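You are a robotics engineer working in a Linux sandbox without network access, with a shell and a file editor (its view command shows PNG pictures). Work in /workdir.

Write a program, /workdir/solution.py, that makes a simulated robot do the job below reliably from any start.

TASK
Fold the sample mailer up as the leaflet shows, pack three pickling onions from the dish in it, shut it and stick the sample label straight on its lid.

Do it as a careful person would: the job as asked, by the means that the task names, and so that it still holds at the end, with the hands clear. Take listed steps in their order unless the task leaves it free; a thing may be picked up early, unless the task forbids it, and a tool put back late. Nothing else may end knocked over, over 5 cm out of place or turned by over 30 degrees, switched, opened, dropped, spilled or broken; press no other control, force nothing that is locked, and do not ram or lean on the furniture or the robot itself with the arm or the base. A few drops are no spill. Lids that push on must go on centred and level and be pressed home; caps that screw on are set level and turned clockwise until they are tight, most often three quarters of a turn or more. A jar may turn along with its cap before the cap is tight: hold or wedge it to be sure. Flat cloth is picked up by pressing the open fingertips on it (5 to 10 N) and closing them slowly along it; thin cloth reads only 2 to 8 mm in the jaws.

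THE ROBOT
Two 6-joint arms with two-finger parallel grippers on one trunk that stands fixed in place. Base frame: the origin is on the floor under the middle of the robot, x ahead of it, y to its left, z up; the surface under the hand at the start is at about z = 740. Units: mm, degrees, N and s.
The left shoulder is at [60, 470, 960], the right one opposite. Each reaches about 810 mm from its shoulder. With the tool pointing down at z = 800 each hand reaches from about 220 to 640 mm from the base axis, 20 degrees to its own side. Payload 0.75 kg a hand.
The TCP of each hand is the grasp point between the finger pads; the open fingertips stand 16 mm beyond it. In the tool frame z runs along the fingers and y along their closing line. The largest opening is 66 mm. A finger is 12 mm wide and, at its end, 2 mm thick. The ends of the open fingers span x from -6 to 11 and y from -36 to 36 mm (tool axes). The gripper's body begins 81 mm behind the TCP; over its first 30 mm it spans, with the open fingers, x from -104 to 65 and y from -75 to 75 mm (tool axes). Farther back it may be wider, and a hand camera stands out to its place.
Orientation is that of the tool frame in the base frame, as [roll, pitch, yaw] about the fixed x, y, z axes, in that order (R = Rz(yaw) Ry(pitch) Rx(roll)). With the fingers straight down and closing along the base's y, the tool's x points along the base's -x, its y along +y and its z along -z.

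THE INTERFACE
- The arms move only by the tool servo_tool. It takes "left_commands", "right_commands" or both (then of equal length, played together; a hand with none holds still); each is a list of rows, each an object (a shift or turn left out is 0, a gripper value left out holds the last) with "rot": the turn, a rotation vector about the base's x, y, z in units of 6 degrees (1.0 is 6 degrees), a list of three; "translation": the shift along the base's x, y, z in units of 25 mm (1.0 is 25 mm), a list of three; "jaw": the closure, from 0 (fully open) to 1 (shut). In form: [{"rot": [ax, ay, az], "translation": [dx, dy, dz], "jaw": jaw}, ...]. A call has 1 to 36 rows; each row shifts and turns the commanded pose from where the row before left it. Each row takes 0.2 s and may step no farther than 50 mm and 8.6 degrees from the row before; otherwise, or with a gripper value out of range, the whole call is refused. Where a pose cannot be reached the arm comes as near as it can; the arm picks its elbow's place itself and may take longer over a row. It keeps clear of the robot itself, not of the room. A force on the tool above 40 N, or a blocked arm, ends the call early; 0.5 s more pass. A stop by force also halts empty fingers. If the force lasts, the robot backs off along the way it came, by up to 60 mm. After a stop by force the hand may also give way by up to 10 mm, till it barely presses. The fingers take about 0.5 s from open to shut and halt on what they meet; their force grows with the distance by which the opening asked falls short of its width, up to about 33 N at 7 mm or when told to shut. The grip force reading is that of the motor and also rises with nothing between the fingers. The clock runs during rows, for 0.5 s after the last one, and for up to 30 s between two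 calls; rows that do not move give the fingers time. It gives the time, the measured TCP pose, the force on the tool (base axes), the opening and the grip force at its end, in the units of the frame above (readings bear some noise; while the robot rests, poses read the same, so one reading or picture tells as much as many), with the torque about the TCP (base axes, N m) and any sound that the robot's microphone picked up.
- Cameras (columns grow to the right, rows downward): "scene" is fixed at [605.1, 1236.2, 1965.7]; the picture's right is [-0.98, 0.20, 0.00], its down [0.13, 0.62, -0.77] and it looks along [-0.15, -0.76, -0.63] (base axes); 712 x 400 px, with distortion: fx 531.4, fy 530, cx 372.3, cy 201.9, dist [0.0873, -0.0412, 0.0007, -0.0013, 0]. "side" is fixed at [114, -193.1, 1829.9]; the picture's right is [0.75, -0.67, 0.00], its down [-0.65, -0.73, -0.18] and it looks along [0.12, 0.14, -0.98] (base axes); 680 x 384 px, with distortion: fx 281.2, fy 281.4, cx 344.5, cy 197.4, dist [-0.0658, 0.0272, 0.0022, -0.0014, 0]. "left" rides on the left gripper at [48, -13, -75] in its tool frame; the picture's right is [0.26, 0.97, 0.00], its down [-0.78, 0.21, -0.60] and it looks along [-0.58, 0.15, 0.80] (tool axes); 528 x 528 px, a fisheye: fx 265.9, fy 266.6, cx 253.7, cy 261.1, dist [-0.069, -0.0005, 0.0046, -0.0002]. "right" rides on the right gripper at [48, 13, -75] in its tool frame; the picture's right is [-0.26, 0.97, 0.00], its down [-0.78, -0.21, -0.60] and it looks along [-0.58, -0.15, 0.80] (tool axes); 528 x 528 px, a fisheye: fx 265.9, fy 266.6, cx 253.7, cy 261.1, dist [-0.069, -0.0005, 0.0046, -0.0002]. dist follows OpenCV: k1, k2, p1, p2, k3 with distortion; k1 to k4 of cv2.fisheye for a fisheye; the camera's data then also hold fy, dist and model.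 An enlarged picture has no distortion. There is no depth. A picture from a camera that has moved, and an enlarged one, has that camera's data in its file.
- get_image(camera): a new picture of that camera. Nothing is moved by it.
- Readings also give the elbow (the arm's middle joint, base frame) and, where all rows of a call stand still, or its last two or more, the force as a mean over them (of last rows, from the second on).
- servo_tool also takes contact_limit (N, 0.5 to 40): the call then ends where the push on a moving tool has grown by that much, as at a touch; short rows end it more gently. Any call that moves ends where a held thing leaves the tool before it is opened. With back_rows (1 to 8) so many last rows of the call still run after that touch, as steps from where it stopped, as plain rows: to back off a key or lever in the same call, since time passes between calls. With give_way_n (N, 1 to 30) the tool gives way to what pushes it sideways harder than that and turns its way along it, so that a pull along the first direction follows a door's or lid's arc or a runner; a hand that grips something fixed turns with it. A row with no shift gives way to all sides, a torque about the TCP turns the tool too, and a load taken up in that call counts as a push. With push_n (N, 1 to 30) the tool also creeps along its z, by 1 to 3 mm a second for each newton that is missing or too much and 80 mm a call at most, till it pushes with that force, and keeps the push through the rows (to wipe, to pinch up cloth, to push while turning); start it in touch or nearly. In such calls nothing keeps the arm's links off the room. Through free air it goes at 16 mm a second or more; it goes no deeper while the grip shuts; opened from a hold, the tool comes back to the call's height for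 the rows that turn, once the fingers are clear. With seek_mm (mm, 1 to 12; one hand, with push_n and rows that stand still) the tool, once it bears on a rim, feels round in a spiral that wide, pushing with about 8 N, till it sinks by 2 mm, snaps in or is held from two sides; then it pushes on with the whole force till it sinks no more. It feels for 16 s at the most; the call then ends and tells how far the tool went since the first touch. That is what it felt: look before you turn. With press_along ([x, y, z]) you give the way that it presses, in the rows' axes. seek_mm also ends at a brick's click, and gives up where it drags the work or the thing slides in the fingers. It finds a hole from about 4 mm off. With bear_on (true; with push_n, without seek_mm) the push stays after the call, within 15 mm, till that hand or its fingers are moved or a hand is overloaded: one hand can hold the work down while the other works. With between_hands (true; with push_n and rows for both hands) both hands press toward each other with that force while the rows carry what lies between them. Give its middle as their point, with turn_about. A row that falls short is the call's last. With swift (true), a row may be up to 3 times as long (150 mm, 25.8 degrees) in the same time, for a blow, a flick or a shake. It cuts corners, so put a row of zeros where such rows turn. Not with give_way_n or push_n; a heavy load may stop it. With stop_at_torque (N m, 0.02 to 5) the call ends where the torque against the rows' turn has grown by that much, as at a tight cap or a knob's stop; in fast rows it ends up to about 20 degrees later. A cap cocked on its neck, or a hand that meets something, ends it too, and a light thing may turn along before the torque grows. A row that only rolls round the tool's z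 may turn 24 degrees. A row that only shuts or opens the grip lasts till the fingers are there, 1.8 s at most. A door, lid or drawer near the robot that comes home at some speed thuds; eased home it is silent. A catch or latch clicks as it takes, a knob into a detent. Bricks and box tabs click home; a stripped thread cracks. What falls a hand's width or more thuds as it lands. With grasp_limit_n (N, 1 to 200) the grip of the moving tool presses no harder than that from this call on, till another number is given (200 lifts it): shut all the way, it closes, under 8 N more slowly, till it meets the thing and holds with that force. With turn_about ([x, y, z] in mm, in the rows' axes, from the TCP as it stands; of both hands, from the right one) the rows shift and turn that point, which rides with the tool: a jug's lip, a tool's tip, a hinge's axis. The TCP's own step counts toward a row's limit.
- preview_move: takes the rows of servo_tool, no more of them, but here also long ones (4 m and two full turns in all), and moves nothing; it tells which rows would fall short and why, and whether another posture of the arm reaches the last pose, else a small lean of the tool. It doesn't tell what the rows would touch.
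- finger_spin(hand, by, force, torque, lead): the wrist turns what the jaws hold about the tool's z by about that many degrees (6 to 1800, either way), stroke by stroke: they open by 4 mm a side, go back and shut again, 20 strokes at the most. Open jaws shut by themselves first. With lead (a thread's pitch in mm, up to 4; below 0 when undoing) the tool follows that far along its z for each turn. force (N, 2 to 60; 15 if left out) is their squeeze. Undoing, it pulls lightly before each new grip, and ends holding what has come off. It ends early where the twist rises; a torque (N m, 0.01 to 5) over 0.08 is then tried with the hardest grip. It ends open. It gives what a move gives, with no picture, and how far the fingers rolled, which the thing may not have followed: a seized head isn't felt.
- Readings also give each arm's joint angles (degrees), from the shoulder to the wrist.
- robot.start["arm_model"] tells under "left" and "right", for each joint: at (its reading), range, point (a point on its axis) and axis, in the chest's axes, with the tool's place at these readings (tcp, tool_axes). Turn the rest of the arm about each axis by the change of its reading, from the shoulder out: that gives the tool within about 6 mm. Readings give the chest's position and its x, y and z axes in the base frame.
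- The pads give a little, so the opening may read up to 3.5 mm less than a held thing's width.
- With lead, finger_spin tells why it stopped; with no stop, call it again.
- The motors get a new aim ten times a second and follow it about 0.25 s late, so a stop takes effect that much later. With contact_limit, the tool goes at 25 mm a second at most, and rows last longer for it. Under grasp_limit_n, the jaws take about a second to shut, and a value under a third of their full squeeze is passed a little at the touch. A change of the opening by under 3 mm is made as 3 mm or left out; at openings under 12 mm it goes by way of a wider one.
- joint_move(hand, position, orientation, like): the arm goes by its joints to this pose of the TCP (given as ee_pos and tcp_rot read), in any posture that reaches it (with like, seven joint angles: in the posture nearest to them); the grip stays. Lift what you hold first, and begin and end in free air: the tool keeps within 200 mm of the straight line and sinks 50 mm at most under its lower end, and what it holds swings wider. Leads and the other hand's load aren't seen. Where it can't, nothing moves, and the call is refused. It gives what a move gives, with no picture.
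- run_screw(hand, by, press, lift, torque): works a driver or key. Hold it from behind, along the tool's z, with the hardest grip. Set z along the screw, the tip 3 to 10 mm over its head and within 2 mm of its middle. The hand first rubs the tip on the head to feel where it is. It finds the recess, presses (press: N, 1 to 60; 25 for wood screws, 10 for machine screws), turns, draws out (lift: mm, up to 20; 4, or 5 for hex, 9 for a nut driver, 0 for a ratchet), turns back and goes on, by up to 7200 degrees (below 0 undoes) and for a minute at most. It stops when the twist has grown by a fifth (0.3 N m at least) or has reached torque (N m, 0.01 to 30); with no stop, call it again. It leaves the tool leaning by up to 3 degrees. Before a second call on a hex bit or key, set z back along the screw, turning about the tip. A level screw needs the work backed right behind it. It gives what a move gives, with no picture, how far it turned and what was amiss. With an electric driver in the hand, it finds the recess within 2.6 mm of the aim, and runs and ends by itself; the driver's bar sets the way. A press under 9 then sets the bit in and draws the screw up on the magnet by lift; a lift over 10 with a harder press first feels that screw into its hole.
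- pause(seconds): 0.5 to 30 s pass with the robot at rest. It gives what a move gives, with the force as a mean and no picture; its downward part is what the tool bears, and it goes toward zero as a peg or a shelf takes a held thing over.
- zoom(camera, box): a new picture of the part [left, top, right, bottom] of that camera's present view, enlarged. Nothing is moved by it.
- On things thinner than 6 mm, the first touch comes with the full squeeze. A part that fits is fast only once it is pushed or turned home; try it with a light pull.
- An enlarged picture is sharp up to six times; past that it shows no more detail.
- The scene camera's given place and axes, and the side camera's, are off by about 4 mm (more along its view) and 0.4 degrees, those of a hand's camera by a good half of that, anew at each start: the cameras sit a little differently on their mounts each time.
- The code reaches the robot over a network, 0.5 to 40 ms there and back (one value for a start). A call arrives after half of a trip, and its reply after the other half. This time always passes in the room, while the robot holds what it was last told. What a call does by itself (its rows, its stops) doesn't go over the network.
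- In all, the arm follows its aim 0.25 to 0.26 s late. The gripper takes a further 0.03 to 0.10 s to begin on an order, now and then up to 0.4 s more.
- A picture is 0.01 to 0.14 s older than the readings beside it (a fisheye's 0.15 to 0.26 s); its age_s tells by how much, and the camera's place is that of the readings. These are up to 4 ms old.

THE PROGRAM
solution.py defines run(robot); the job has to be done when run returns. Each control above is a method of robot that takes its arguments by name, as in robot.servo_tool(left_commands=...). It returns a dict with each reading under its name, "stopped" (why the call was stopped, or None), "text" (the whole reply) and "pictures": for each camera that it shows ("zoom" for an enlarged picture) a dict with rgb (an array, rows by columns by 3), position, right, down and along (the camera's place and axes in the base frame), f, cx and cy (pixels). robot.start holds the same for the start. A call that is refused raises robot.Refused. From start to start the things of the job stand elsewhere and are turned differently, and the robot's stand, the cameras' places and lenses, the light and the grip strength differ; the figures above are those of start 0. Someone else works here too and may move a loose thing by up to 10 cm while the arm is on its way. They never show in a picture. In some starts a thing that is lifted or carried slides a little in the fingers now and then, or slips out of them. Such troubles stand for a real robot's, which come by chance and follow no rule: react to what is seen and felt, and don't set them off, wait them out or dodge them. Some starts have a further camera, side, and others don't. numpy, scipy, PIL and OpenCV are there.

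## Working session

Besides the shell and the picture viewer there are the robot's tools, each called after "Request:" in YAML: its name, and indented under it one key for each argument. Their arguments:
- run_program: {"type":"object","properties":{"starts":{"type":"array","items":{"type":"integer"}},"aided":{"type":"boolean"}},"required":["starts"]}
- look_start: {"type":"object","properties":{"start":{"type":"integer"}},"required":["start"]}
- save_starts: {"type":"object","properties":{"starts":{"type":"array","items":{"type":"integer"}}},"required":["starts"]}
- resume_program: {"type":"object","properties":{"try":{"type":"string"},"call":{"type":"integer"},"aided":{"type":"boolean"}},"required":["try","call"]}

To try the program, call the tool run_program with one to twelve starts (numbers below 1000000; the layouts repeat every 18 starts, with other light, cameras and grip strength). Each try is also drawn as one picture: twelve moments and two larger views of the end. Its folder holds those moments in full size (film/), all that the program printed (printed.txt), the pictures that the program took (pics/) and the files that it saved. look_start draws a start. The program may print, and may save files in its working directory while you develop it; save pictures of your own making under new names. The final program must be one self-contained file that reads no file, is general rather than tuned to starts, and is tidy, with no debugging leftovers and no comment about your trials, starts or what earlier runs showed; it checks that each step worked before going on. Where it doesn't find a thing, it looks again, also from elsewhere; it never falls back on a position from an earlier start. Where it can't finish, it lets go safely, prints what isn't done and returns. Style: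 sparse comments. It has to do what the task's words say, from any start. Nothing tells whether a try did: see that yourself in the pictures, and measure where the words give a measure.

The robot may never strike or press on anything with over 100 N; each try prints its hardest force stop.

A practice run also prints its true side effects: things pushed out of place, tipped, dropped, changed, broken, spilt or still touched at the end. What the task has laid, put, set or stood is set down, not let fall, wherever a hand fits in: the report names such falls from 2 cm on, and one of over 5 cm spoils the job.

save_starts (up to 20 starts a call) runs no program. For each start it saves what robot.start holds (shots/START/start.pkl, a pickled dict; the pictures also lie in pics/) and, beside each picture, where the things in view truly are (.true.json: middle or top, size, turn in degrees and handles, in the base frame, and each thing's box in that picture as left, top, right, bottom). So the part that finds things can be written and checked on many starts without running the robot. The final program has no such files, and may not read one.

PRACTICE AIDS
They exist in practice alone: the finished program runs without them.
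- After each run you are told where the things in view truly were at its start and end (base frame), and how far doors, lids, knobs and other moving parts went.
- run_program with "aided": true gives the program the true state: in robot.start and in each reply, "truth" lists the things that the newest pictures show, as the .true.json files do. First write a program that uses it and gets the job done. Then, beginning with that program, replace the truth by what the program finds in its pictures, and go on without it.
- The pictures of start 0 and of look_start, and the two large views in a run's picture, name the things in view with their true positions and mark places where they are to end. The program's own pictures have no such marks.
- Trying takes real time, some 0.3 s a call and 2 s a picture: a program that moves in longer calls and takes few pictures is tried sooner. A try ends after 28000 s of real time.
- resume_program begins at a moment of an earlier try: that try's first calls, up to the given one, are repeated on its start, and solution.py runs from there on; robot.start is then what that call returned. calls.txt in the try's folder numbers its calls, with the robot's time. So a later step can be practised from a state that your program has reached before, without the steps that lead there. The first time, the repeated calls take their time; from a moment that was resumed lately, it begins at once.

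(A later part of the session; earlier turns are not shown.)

```bash
cd /workdir && tail -n +9 runs/144_*/log.txt | cut -c1-150 | head -70
```

```text
arc 25 [1.3 3.3 8.7] w41 g1.0 l20 t115 b91 f90 w103 w103 at [393, -33, -90] 
arc 35 [0.6 2.9 9.1] w41 g1.9 l30 t115 b91 f90 w103 w103 at [394, -32, -90] 
arc 46 [1.3 1.7 2.4] w66 g0.0 l19 t75 b91 f90 w102 w103 at [347, -29, -98] 
arc 57 [1.5 3.3 2.7] w66 g0.1 l27 t74 b91 f90 w102 w103 at [347, -29, -98] 
arc 68 [1.4 7.2 6.2] w66 g0.0 l35 t74 b91 f90 w102 w103 at [347, -29, -98] 
KEYS {'stopped in row 6 (right hand)': 'the held thing left the tool; the commanded pose is now the measured one'}
STOP stopped in row 6 (right hand): the held thing left the tool; the comma
KEYS {"left joints allow a turn about the tool's z of": '[210.0, -130.0]'}
arc 71 [0.4 5.1 5.2] w55 g4.2 l28 t91 b91 f90 w102 w103 at [344, -28, -98] 
arc 75 [ 0.1 11.   8.8] w65 g3.7 l21 t90 b91 f90 w102 w103 at [343, -28, -98] 
arc 83 [ 0.4 17.8 19.5] w65 g4.6 l14 t90 b91 f90 w102 w103 at [343, -28, -97] r:cam-tuck 10
miss the lid is blocked
look2 experiment [ 482 -124  -55] err [  4.  -42.6 114.8] sup 66 lid=19/7~2
== 14 lower_lid
saved s14 t 1097.4
bring shut [380. -34. -90.] [ 8. 10.  4.]
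look3 confirm [489 -80 -17] err [ 11.5   1.  152.7] sup 44 lid=20/7
TROUBLE the mailer has been moved lower_lid>bring>carry>confirm
look4 withdraw [483 -82  10] err [  4.7  -1.4 180.1] sup 361 lid=24/7~1 wingR=73/103~4 wingL=110/102~3
look5 attempt [482 -83  10] err [  3.6  -2.4 180. ] sup 337 lid=24/7~1 wingR=72/103~4 wingL=86/nan~4
== 15 lower_lid
saved s15 t 1122.1
bring shut [380. -34. -90.] [ 8. 10.  4.]
look6 confirm [482 -83  10] err [  4.4  -1.9 180. ] sup 342 lid=24/7 wingR=72/103 wingL=86/102
look7 bring [377   7 -45] err [   0.1   -3.3 -185.4] sup 98 lid=24/9 wingR=71/103 wingL=86/102
bring shut [380. -34. -90.] [ 8. 10.  4.]
look8 confirm [336 -48 -10] err [ -20.4  -36.  -154.2] sup 25 lid=23/5 wingR=71/103 wingL=86/102 tilt=0/50
TROUBLE the mailer has been moved lower_lid>bring>carry>confirm
look9 withdraw [327 -74  -4] err [ -23.   -53.3 -147.1] sup 8 lid=90/6~5 wingR=109/103~8 wingL=86/102~8 tilt=0/66
look10 attempt [330 -80 -10] err [ -20.3  -59.2 -153. ] sup 61 lid=42/nan~1 wingR=58/nan~4 wingL=57/102~3 tilt=0/66
== 16 lower_lid
saved s16 t 1182.5
look11 confirm [316 -90  17] err [ -33.7  -68.8 -126.1] sup 24 lid=42/6 wingR=57/103 wingL=57/102 tilt=0/66
TROUBLE the mailer has been moved lower_lid>shut>confirm
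look12 withdraw [318 -88  15] err [ -31.6  -66.6 -128.4] sup 44 lid=22/6~2 wingR=52/nan~5 wingL=57/102~8 tilt=0/66
look13 attempt [321 -88  16] err [ -28.8  -67.3 -127.2] sup 39 lid=46/nan~1 wingR=48/nan~4 wingL=57/102~8 tilt=0/66
== 17 lower_lid
saved s17 t 1209.8
look14 confirm [301 -85  30] err [ -48.7  -64.2 -112.7] sup 20 lid=46/6 wingR=48/103 wingL=57/102 tilt=0/66
TROUBLE the mailer has been moved lower_lid>shut>confirm
look15 withdraw [313 -85  31] err [ -36.8  -63.7 -112.4] sup 36 lid=24/6~3 wingR=74/nan~7 wingL=57/102~8 tilt=0/66
look16 attempt [329 -81  -9] err [ -21.4  -60.3 -151.8] sup 55 lid=42/nan~1 wingR=59/nan~3 wingL=56/102~3 tilt=0/66
== 18 lower_lid
saved s18 t 1238.4
look17 confirm [311 -89  19] err [ -38.7  -68.1 -124.4] sup 12 lid=42/6 wingR=59/103 wingL=56/102 tilt=0/67
TROUBLE the mailer has been moved lower_lid>shut>confirm
look18 withdraw [320 -92  19] err [ -29.7  -70.6 -124.4] sup 38 lid=22/6~2 wingR=54/nan~5 wingL=56/102~8 tilt=0/67
look19 attempt [319 -90  19] err [ -31.   -68.  -124.1] sup 40 lid=40/nan~2 wingR=46/nan~3 wingL=55/102~8 tilt=0/67
== 19 lower_lid
saved s19 t 1265.5
look20 confirm [314 -92  17] err [ -36.3  -69.8 -126.2] sup 23 lid=39/6 wingR=46/103 wingL=55/102 tilt=0/67
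arc 39 [-0.4  0.1 -0.3] w66 g0.1 l6 t74 b90 f90 w102 w103 at [350, -22, 143] 
arc 39 [-0.3 -0.4 -0.6] w58 g0.0 l6 t74 b90 f90 w102 w103 at [350, -22, 143] 
arc 44 [-0.2 -1.   1.8] w53 g0.0 l6 t74 b90 f90 w102 w102 at [350, -22, 143] 
arc 49 [-0.1 -1.3  1.4] w47 g0.0 l6 t74 b90 f90 w102 w102 at [350, -22, 143] 
TROUBLE the right hand can't reach [ 348. -110.  865.] ([  40.   41.   73.   28.   88. -170.]) lower_lid>shut>work>move>plan
look21 withdraw [314 -92  25] err [ -36.3  -70.2 -118.9] sup 42 lid=34/6~2 wingR=49/nan~3 wingL=55/102~8 tilt=0/67
look22 attempt [311 -88  25] err [ -39.1  -66.4 -119. ] sup 51 lid=47/nan~2 wingR=47/nan~3 wingL=55/102~8 tilt=0/67
== 20 lower_lid
saved s20 t 1305.0
look23 confirm [308 -87  25] err [ -41.7  -64.7 -119.1] sup 23 lid=47/6 wingR=47/102 wingL=55/102 tilt=0/67
arc 46 [-0.1 -0.2 -0.5] w66 g0.0 l6 t74 b90 f90 w102 w102 at [350, -22, 144] r:cam-tuck 12
arc 46 [-0.2 -0.1 -0.9] w58 g0.0 l6 t74 b90 f90 w102 w102 at [350, -22, 144] r:cam-tuck 12
arc 49 [ 0.  -0.7  1. ] w53 g0.0 l6 t74 b90 f90 w102 w102 at [350, -22, 144] 
TROUBLE the right hand can't reach [ 342. -107.  865.] ([  42.   42.   69.   24.   92. -170.]) lower_lid>shut>work>move>plan
look24 withdraw [316 -87  26] err [ -33.6  -65.5 -117.7] sup 33 lid=23/6~2 wingR=60/nan~8 wingL=55/102~8 tilt=0/67
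look25 attempt [312 -87  25] err [ -37.6  -65.  -119.1] sup 43 lid=47/nan~2 wingR=51/nan~3 wingL=55/102~8 tilt=0/67
GAVE UP the right hand can't reach [ 342. -107.  865.] ([  42.   42.   69.   24.   92. -170.]) experiment>close>attempt
TIMES 429 cpu 43 {'servo_tool': (125, 325), 'zoom': (50, 27), 'get_image': (50, 35)}
```

```bash
cd /workdir && ls runs/137_start139 | head -30 | tr '\n' ' '; for d in runs/137_*; do echo -n "${d#runs/137_} "; grep -h "^changed" $d/log.txt | tr '\n' ' '; grep -h "^calib" $d/log.txt | sed -E 's/^calib (\[[^]]*\]).*\(([^)]*)\).*/\1 (\2)/' | tr '\n' ' '; echo; done; cat runs/13[37]_*/log.txt | grep "^look" | sed -E 's/^look[0-9]+ ([a-z_]+) .* sup ([0-9]+).*/\2 \1/' | sort -n | head -40 | tr '\n' ';'
```

```text
calls.txt film film.png log.txt looks pics printed.txt s1.pkl s10.pkl s11.pkl s12.pkl s13.pkl s14.pkl s15.pkl s16.pkl s17.pkl s18.pkl s19.pkl s2.pkl s3.pkl s4.pkl s5.pkl s6.pkl s7.pkl s8.pkl s9.pkl snap solution.py start139 changed 0.0000 [323.6 -72.3 -80. ] (324.0, -72.0, 741.0, -81.0, 0) 
start140 changed 0.0001 [ 331.2   53.1 -118.3] (330.0, 52.0, 741.0, -119.0, 0) 
start142 changed 0.0000 [254.7 -31.1 -76.1] (251.0, -28.0, 741.0, -77.0, 0) 
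start143 changed 0.0000 [235.2  23.6 -91.3] (231.0, 23.0, 741.0, -91.0, 0) 
start144 changed 0.0000 [283.7  21.6 -59.1] (288.0, 24.0, 741.0, -59.0, 0) 
start145 changed 0.0000 [338.9 -57.4 -59.1] (336.0, -58.0, 741.0, -59.0, 0) 
start146 changed 0.0000 [283.3  22.7 -80. ] (288.0, 27.0, 741.0, -80.0, 0) 
start147 changed 0.0000 [ 291.1   -8.4 -128. ] (292.0, -5.0, 741.0, -128.0, 0) 
start149 changed 0.0000 [247.   24.2 -97.5] (247.0, 21.0, 741.0, -97.0, 0) 
start150 changed 0.0000 [ 261.2  -20.1 -119. ] (257.0, -26.0, 741.0, -119.0, 0) 
start152 changed 0.0000 [239.8   2.9 -96.9] (237.0, 3.0, 741.0, -97.0, 0) 
start153 changed 0.0000 [279.  -52.3 -60.6] (274.0, -52.0, 741.0, -61.0, 0) 
145 loosen;145 right_up;146 loosen;155 loosen;157 loosen;165 loosen;170 loosen;182 put;183 withdraw;185 loosen;187 loosen;188 loosen;188 loosen;191 put;192 ear;196 put;196 put;196 put;197 confirm;198 loosen;199 put;202 loosen;203 right_up;204 confirm;204 confirm;205 put;205 right_up;206 loosen;207 confirm;209 confirm;209 loosen;209 loosen;210 loosen;210 put;210 put;211 crease_lid;211 put;213 confirm;213 confirm;213 confirm;
```

```bash
cd /workdir && for d in runs/137_*; do echo "${d#runs/137_} $(grep -h "^onion \|^grip\|^set " $d/log.txt | sed -E 's/^onion (\[[^]]*\]) (\[[^]]*\]).*/\1>\2/; s/^grip ([0-9.]+) .*/g\1/; s/^set (\[[^]]*\]).*/s/' | sed -E 's/ +76[0-9.]+ *\]/]/g; s/\.[0-9]? +/ /g' | tr '\n' ' ')"; done | cut -c1-220
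```

```text
start139 [266 259.7]>[266 259.4] g40.2 s [343 264.6]>[343 264.5] g39.4 s [418 270.9]>[418 271.] g39.4 s 
start140 [396 352.]>[399 350.] g38.8 s [323 351.7]>[324 348.9] g39.5 s [243 358.4]>[245 360.] g38.4 s 
start142 [303 263.]>[301 263.1] g39.8 s [378 275.5]>[377 276.] g38.1 s [453 287.1]>[452 287.4] g39.5 s 
start143 [386 273.1]>[384 277.7] g39.2 s [350 339.7]>[348 340.] g37.8 s [311 405.9]>[310 407.3] g38.5 s 
start144 [439 289.8]>[440 288.] g38.9 s [365 297.9]>[366 296.6] g39.4 s [288 308.8]>[290 310.1] g40.3 s 
start145 [505 265.7]>[505 265.] g39.4 s [430 283.7]>[430 282.] g38.1 s [357 298.6]>[355 296.3] g39.4 s 
start146 [415 266.4]>[412 263.7] g39.2 s [379 330.7]>[380 332.4] g38.5 s [344 399.2]>[344 398.3] g38.1 s 
start147 [466 268.5]>[463 274.3] g38.8 s [416 325.9]>[415 326.4] g39.0 s [363 381.4]>[363 385.3] g39.8 s 
start149 [429 267.7]>[428 266.6] g39.8 s [359 294.4]>[358 293.7] g39.2 s [288 325.4]>[287 323.2] g40.0 s 
start150 [244 265.3]>[247 268.7] g39.9 s [279 333.5]>[278 333.2] g39.3 s [312 400.2]>[312 398.3] g39.0 s 
start152 [366 273.5]>[365 273.6] g39.8 s [442 287.6]>[440 287.7] g38.5 s [515 303.2]>[514 303.] g39.1 s 
start153 [459 252.8]>[458 253.7] g39.6 s [387 276.]>[386 275.7] g38.9 s [314 300.2]>[314 298.6] g40.5 s 
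```

```bash
cd /workdir && cat mk.sh && wc -l src/*.py && cat src/g_job.py
```

```text
#!/bin/bash
cd /workdir; cat src/*.py "$@" > solution.py; cat src/*.py > lib.py; python3 -c "import ast;ast.parse(open('solution.py').read())"
    76 src/a_head.py
    64 src/b_cam.py
    91 src/c_model.py
   253 src/d_fit.py
    81 src/d_things.py
   223 src/e_arm.py
   128 src/f_rig.py
   310 src/g_job.py
   345 src/h_fold.py
   239 src/i_pack.py
   104 src/j_label.py
   203 src/k_run.py
  2117 total


BOUNDS = np.vstack([box_points((110, -560, 805), (175, 560, 850)), box_points((620, -200, 740), (640, 200, 950))])

# For each stage: the mailer's x, the y within the arms' reach, and the room (from v, to v, width) to its left and right.
ROOM = {
    "back": (295, (-65, 55), [(-65, 65, 242)], [(-65, 65, 250), (100, 300, 305)]),
    "front": (380, (-65, 50), [(-65, 65, 242)], [(-160, -40, 297), (-50, 150, 280)]),
    "earsL": (380, (-70, 50), [(-150, 100, 250)], [(-65, 65, 245)]),
    "earsR": (380, (-65, 50), [(-65, 65, 242)], [(-120, 100, 292)]),
    "sideL": (380, (-70, 35), [(-65, 65, 260)], [(-65, 65, 245)]),
    "sideR": (385, (0, 90), [(-65, 65, 160)], [(-65, 65, 330)]),
    "box": (372, (-42, -26), [], []),
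    "shut": (380, (-44, -24), [], []),
}


def lean(degrees, heading=0.0):
    """The way from the fingertips to the wrist: tilted from upright toward u, turned by heading toward v."""
    return vec(sin(degrees) * cos(heading), sin(degrees) * sin(heading), cos(degrees))


def facing(degrees, heading, roll):
    """The camera's side of a leaning hand: toward the robot at no heading and roll, upward at a roll of 90."""
    level = vec(sin(heading), -cos(heading), 0)
    return level * cos(roll) + np.cross(level, lean(degrees, heading)) * sin(roll)


class Bench:
    """Moves given in the mailer's frame. side is 1 for the right hand and -1 for the left, which mirrors u."""

    def __init__(self, rig, mailer):
        self.rig, self.mailer, self.around, self.slack, self.fast = rig, mailer, {}, 1.0, set()

    def hand(self, side):
        return self.rig.right if side > 0 else self.rig.left

    def along(self, side, v):
        return self.mailer.T[:3, :3] @ (vec(side, 1, 1) * v)

    def tool(self, side, at, back, camera=-Y, finger=None, gap=66.0):
        """Tool pose with the shut fingertips at a point, or the tip of the finger that lies toward `finger`."""
        R = aim(-self.along(side, back), self.along(side, camera))
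        tip = vec(2, 0, 16)
        if finger is not None:
            tip[1] = np.sign(R[:, 1] @ self.along(side, finger)) * (gap / 2 + 0.5)
        return pose(R, apply(self.mailer.T, vec(side, 1, 1) * at) - R @ tip)

    def above(self, T, height):
        return shifted(T, (0, 0, max(0.0, TABLE + height - T[2, 3])))

    def rise(self, hands, height):
        paths = {h: [(self.above(h.aimed, height), None, np.zeros(3))] for h in hands if h.aimed[2, 3] < TABLE + height - 2}
        if paths:
            self.rig.fly(paths)

    def things(self, hand):
        """Points on all that a hand has to keep clear of."""
        frames, other = self.mailer.frames(), self.hand(hand.side)
        card = [apply(F, np.vstack([P, EDGE_AT[EDGE_PANEL == k][::2]])) for k, (F, P) in enumerate(zip(frames, PANEL_GRID))]
        gripper = [apply(other.T, box_points(*box)) for box in hull(other.jaw)]
        return np.vstack(card + gripper + [BOUNDS] + list(self.around.values()))

    def cross(self, hand, T, jaw):
        self.rig.swing(hand, hand.route(hand.posture(T), jaw, self.things(hand)), jaw)

    def park(self, *sides, height=100):
        """Takes hands to their own sides of the mailer, from where their cameras see it."""
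        self.rise([self.hand(side) for side in sides], height)
        for side in sides:
            mirror = vec(1, -side, 1)
            at = vec(np.clip(self.mailer.place[0] + 20, 385, 420), np.clip(220 - side * self.mailer.place[1], 140, 300), TABLE + 154)
            self.cross(self.hand(side), pose(aim(-lean(50, 90) * mirror, facing(50, 90, 115) * mirror), at * mirror), self.hand(side).jaw)

    def travel(self, goals, height=60, within=1.5):
        """Each hand rises, crosses over at that height or more, and comes down to its (pose, jaw)."""
        self.rise(goals, height)
        for hand, (T, jaw) in goals.items():
            self.cross(hand, self.above(T, height), jaw)
        self.rig.fly({h: [T] for h, (T, _) in goals.items()}, within=within)

    def go(self, side, T, jaw, height=60):
        self.travel({self.hand(side): (T, jaw)}, height)

    def work(self, paths, **options):
        """A move against the card that must not jam."""
        if stopped := self.rig.move(paths, **options):
            raise Failed(f"a hand jammed on the card: {stopped}")

    def expect(self, **angles):
        self.mailer.angles.update(angles)

    def fasten(self, *names):
        """These creases are now held square, and need not be looked for any more."""
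        self.expect(**dict.fromkeys(names, 89.5))
        self.fast.update(names)

    def angle(self, *names):
        return min(self.mailer.angles[name] for name in names)

    def views(self):
        rig, frames = self.rig, self.mailer.frames()
        points = np.vstack([apply(F, P[::4]) for F, P in zip(frames, PANEL_GRID) if len(P)])
        return rig.close_ups(points, 70) + [rig.shot(hand.name) for hand in rig.hands]

    def look(self, **ranges):
        """Finds the mailer anew, with the named creases anywhere in their ranges. Tells how far it has moved."""
        before, shots = self.mailer, self.views()
        ranges = {name: ends for name, ends in ranges.items() if name not in self.fast}
        free = {name: 3.0 for name, angle in before.angles.items() if abs(angle) > 0.5 and name not in self.fast}
        free.update({name: 8.0 for name in ranges})

        def fitted(guess):
            for shot in shots:
                shot.place()
            return fit(guess, shots, (8, 8, 4), free, (16, 9, 5, 3, 3))

        found = fitted(before)
        elsewhere = search(before, shots, 120, np.arange(-30, 31, 10))
        if np.abs((elsewhere.place - found.place) * (1, 1, 3)).max() > 14:
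            found = max([(agreement(m, shots), k, m) for k, m in enumerate(fitted(g) for g in (elsewhere, before))])[2]
        for name, (low, high) in ranges.items():
            guesses = [Mailer(*found.place, {**found.angles, name: a}) for a in np.arange(low, high + 1, 7.0)]
            guess = max(guesses + [found], key=lambda m: agreement(m, shots, 4) + 8 * (m is found))
            if abs(guess.angles[name] - found.angles[name]) > 7:
                found = fitted(guess)
        self.mailer = found
        looked(self, shots, ranges)
        return np.abs((found.place - before.place) * (1, 1, 2)).max()

    def confirm(self):
        """A last look before a hand takes hold of the loose mailer."""
        if self.look() > 12:
            raise Moved("the mailer has been moved")

    def touch(self, goals, force, gap=6):
        """Lowers each hand from over its pose till it presses on what lies there. Tells how much higher that is."""
        rig = self.rig
        rig.move({h: [shifted(T, (0, 0, gap))] * 2 for h, T in goals.items()}, speed=6)
        heights = {h: [h.T[2, 3] - T[2, 3]] for h, T in goals.items()}
        for h in goals:
            h.command = shifted(h.command, (0, 0, np.clip(heights[h][0] - gap, -6, 3)))
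        moving = list(goals)
        for height in [*np.arange(gap - 4.5, 2, -4), *np.arange(1.5, -14, -2)]:
            rig.move({h: [shifted(goals[h], (0, 0, height))] for h in moving}, speed=4)
            for h in moving:
                heights[h].append(h.T[2, 3] - goals[h][2, 3])
            moving = [h for h in moving if heights[h][-1] < height + 2.6 or heights[h][-2] > heights[h][-1] + 0.7]
            if not moving:
                break
        else:
            for h in moving:
                h.local[2] = 0
            raise Failed("a hand felt no surface under it")
        for h, T in goals.items():
            log("   touch", h.name, np.array(heights[h]), "xy", (h.T - T)[:2, 3], h.force)
        sunk = self.press({h: shifted(T, (0, 0, heights[h][-1])) for h, T in goals.items()}, force)
        return [heights[h][-1] - sunk[h] for h in goals]

    def press(self, goals, force):
        """Pushes down with that force, short of the robot's force stop, following what gives. Tells how far it gave."""
        sunk, pressing, push = dict.fromkeys(goals, 0.0), list(goals), min(force, 10)
        for _ in range(8):
            self.rig.move({h: [(shifted(goals[h], -sunk[h] * Z), None, -push * Z)] for h in pressing})
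            gave = {h: goals[h][2, 3] - sunk[h] - h.T[2, 3] for h in pressing}
            log("   touch press", push, [(h.force, round(gave[h], 1)) for h in pressing])
            pressing = [h for h in pressing if (push < force or gave[h] > 1.5) and np.linalg.norm(h.force) < 24]
            if not pressing:
                break
            for h in pressing:
                sunk[h] += max(gave[h] - 0.8, 0)
            push = min(force, push + 4)
        return sunk

    def land(self, goals, force, gap=6):
        """A touch at a known level, which also corrects the hands' height, unless they have met something else."""
        for hand, height in zip(goals, self.touch(goals, force, gap)):
            if abs(hand.local[2] - height) < 7:
                hand.local[2] -= height

    def hold(self, side, at, back, camera=-Y, height=60, force=18, gap=6):
        """Presses the card on the table with one hand's shut fingertips."""
        hand, T = self.hand(side), self.tool(side, vec(*at, CARD + 1), back, camera)
        self.go(side, shifted(T, (0, 0, gap + 16)), 1, height)
        if gap < 10:
            self.confirm()
        self.land({hand: T}, force, gap)

    def lift_off(self, *sides):
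        hands = [self.hand(side) for side in sides]
        self.rig.move({h: [(shifted(h.aimed, (0, 0, 15)), None, np.zeros(3))] for h in hands}, speed=8)

    def drag(self, place, point):
        """Slides the card to a place under both hands' fingertips."""
        def tools():
            R = self.mailer.T[:3, :3].T
            return {self.hand(s): self.tool(s, vec(*point), R @ lean(22, -90 * s) * (s, 1, 1), R @ -X * (s, 1, 1)) for s in (1, -1)}

        self.travel({h: (shifted(T, (0, 0, 22)), 1) for h, T in tools().items()})
        self.confirm()
        self.land(tools(), 9)
        first, paths = self.mailer.place, {h: [] for h in self.rig.hands}
        last = tools()
        for t in np.linspace(0.2, 1, 5):
            self.mailer.place = first + (place - first) * t * 1.2
            for h, T in tools().items():
                paths[h].append((T, None, -9 * Z + 3 * unit(T[:3, 3] - last[h][:3, 3] + 1e-6)))
            last = tools()
        self.mailer.place = place
        self.rig.move(paths, speed=16, spin=5)
        self.lift_off(1, -1)

    def lane(self, stage):
        """The place for a stage between the dish and the feeder, and how far off it the mailer may be."""
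        x, reach, left, right = ROOM[stage]

        def free(name, side, bands):
            P = self.around[name]
            return min([(side * P[(P[:, 0] > x + a) & (P[:, 0] < x + b), 1]).min(initial=900) - width for a, b, width in bands], default=900)

        low, high = np.clip([-free("feeder", -1, right), free("dish", 1, left)], *reach)
        y = (low + high) / 2 if low < high else 0.75 * low + 0.25 * high
        return vec(x, y, -90), vec(8, max(5, (high - low) / 2), 4)

    def bring(self, stage, slack=1):
        """Slides the mailer to where there is room for a stage."""
        for tried in range(6):
            place, within = self.lane(stage)
            log("bring", stage, place, within)
            if np.all(np.abs(self.mailer.place - place) <= within * (slack * self.slack + 0.2 * tried)):
                return
            if self.angle("lid") > 80:
                self.drag(place, (60, 0, 68))
            elif self.clicked:
                side = 1 if 1 in self.clicked and self.mailer.place[1] < -45 else -1
                self.carry(side, place)
                self.let_go(side)
            else:
                self.drag(place, (112, 88, 4) if self.angle("back") < 10 else (136, -5, 4))
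            self.park(1, -1, height=70)
            self.look()
        raise Failed("the mailer won't slide to where it can be worked on")

    def scoop(self, side, hinge, out, length, angle, force, camera=-Y, height=60):
        """Bends a flat flap up: one fingertip bears on its edge and carries it by friction. Tells if it held."""
        rig, hand, out = self.rig, self.hand(side), vec(*out, 0)
        back = out * sin(8) + Z * cos(8)

        def at(r, a, rise=0.0):
            return self.tool(side, vec(*hinge, 0.3 + rise) + r * (out * cos(a) + Z * sin(a)), back, camera, out)

        def push(a):
            return self.along(side, -0.85 * force * (out * cos(a) + Z * sin(a)))

        self.go(side, at(length + 5, 0, 22), 0, height)
        self.land({hand: at(length + 5, 0)}, 4)
        rig.move({hand: [(at(length, 0), None, push(0) - 4 * Z)]}, speed=3)
        where(self,hand,'edge',at(length,0))
        rig.move({hand: [(hand.aimed, 1, push(0) - down * Z) for down in np.repeat((3, 2, 1, 0), 3)]}, grasp_limit_n=force)
        where(self,hand,'seat',at(length,0))
        rig.move({hand: [(at(length, a), None, push(a)) for a in (6, 12, 18, 24, 30)]}, speed=3)
        lifted = hand.width
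        rig.wait(1.2)
        held = hand.width > max(30, lifted - 7)
        where(self,hand,'top %d %s'%(lifted,held),at(length,30))
        angle = angle if held else 30
        if angle > 30:
            rig.move({hand: [(at(length, a), None, 0.55 * push(a)) for a in np.linspace(30, angle, 5)]}, speed=3, grasp_limit_n=0.55 * force)
            where(self,hand,'top')
        rig.move({hand: [(at(length + 6, angle), 0, np.zeros(3)), at(length + 16, angle)]}, speed=4, grasp_limit_n=200)
        return held


def calibrate(rig):
    """Finds the flat blank and, by viewing it from many sides, the errors of the arms and the cameras."""
    def stand(at, z=-Z, x=-X):
        rig.fly({h: [pose(aim(vec(1, h.side, 1) * z, vec(1, h.side, 1) * x), vec(1, h.side, 1) * at)] for h in rig.hands})
        return [rig.shot(h.name) for h in rig.hands]

    def overview():
        return rig.close_ups(np.mgrid[150:601:450, -300:301:600, TABLE:TABLE + 1].reshape(3, -1).T, 0)

    wide = stand((330, 350, 960)) + [rig.shot(name) for name in rig.fixed]
    for shot in wide:
        shot.source.white = shot.table_colour()
    after = overview()
    for _ in range(3):
        shots = list(before := after)
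        for at, z, x in (((330, 130, 900), (0, 0, -1), (-1, 0, 0)), ((330, 130, 860), (0, -0.2, -1), (0, 1, 0)),
                         ((330, 130, 840), (0, -0.6, -1), (1, 0.8, 0)), ((330, 130, 860), (0, -0.2, -1), (0, 1, 0)),
                         ((300, 130, 860), (-0.3, -0.5, -1), (-1, 0, 0)), ((300, 130, 860), (0.4, 0, -1), (-1, -1, 0))):
            shots += stand(at, z, x)
        stand((330, 350, 960))
        after = overview()
        changed = sum(np.sum((a.card > 0.8) & (b.clear > 0.8)) for a, b in zip(before, after)) / sum(a.card.sum() for a in before)
        log("changed %.4f" % changed)
        if changed < 0.01:
            break
    mailer = search(Mailer(300, 0, -90), shots, 180, np.arange(-180, 180, 10))
    spreads = {source: source.spread for source in rig.sources.values()}
    for reaches in ((40, 30, 20, 10, 5, 3), (6, 3, 3)):
        for source, spread in spreads.items():
            source.spread = spread
        for shot in shots:
            shot.place()
        mailer = fit(mailer, shots, (15, 15, 6), reaches=reaches, learn=True)
    log('calib', mailer.place, mailer.support, mailer.cost, FRESH.get('at'), rig.left.errors, rig.right.errors)
    if mailer.support < 300:
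        raise Failed("the flat mailer is not to be seen")
    return mailer
```

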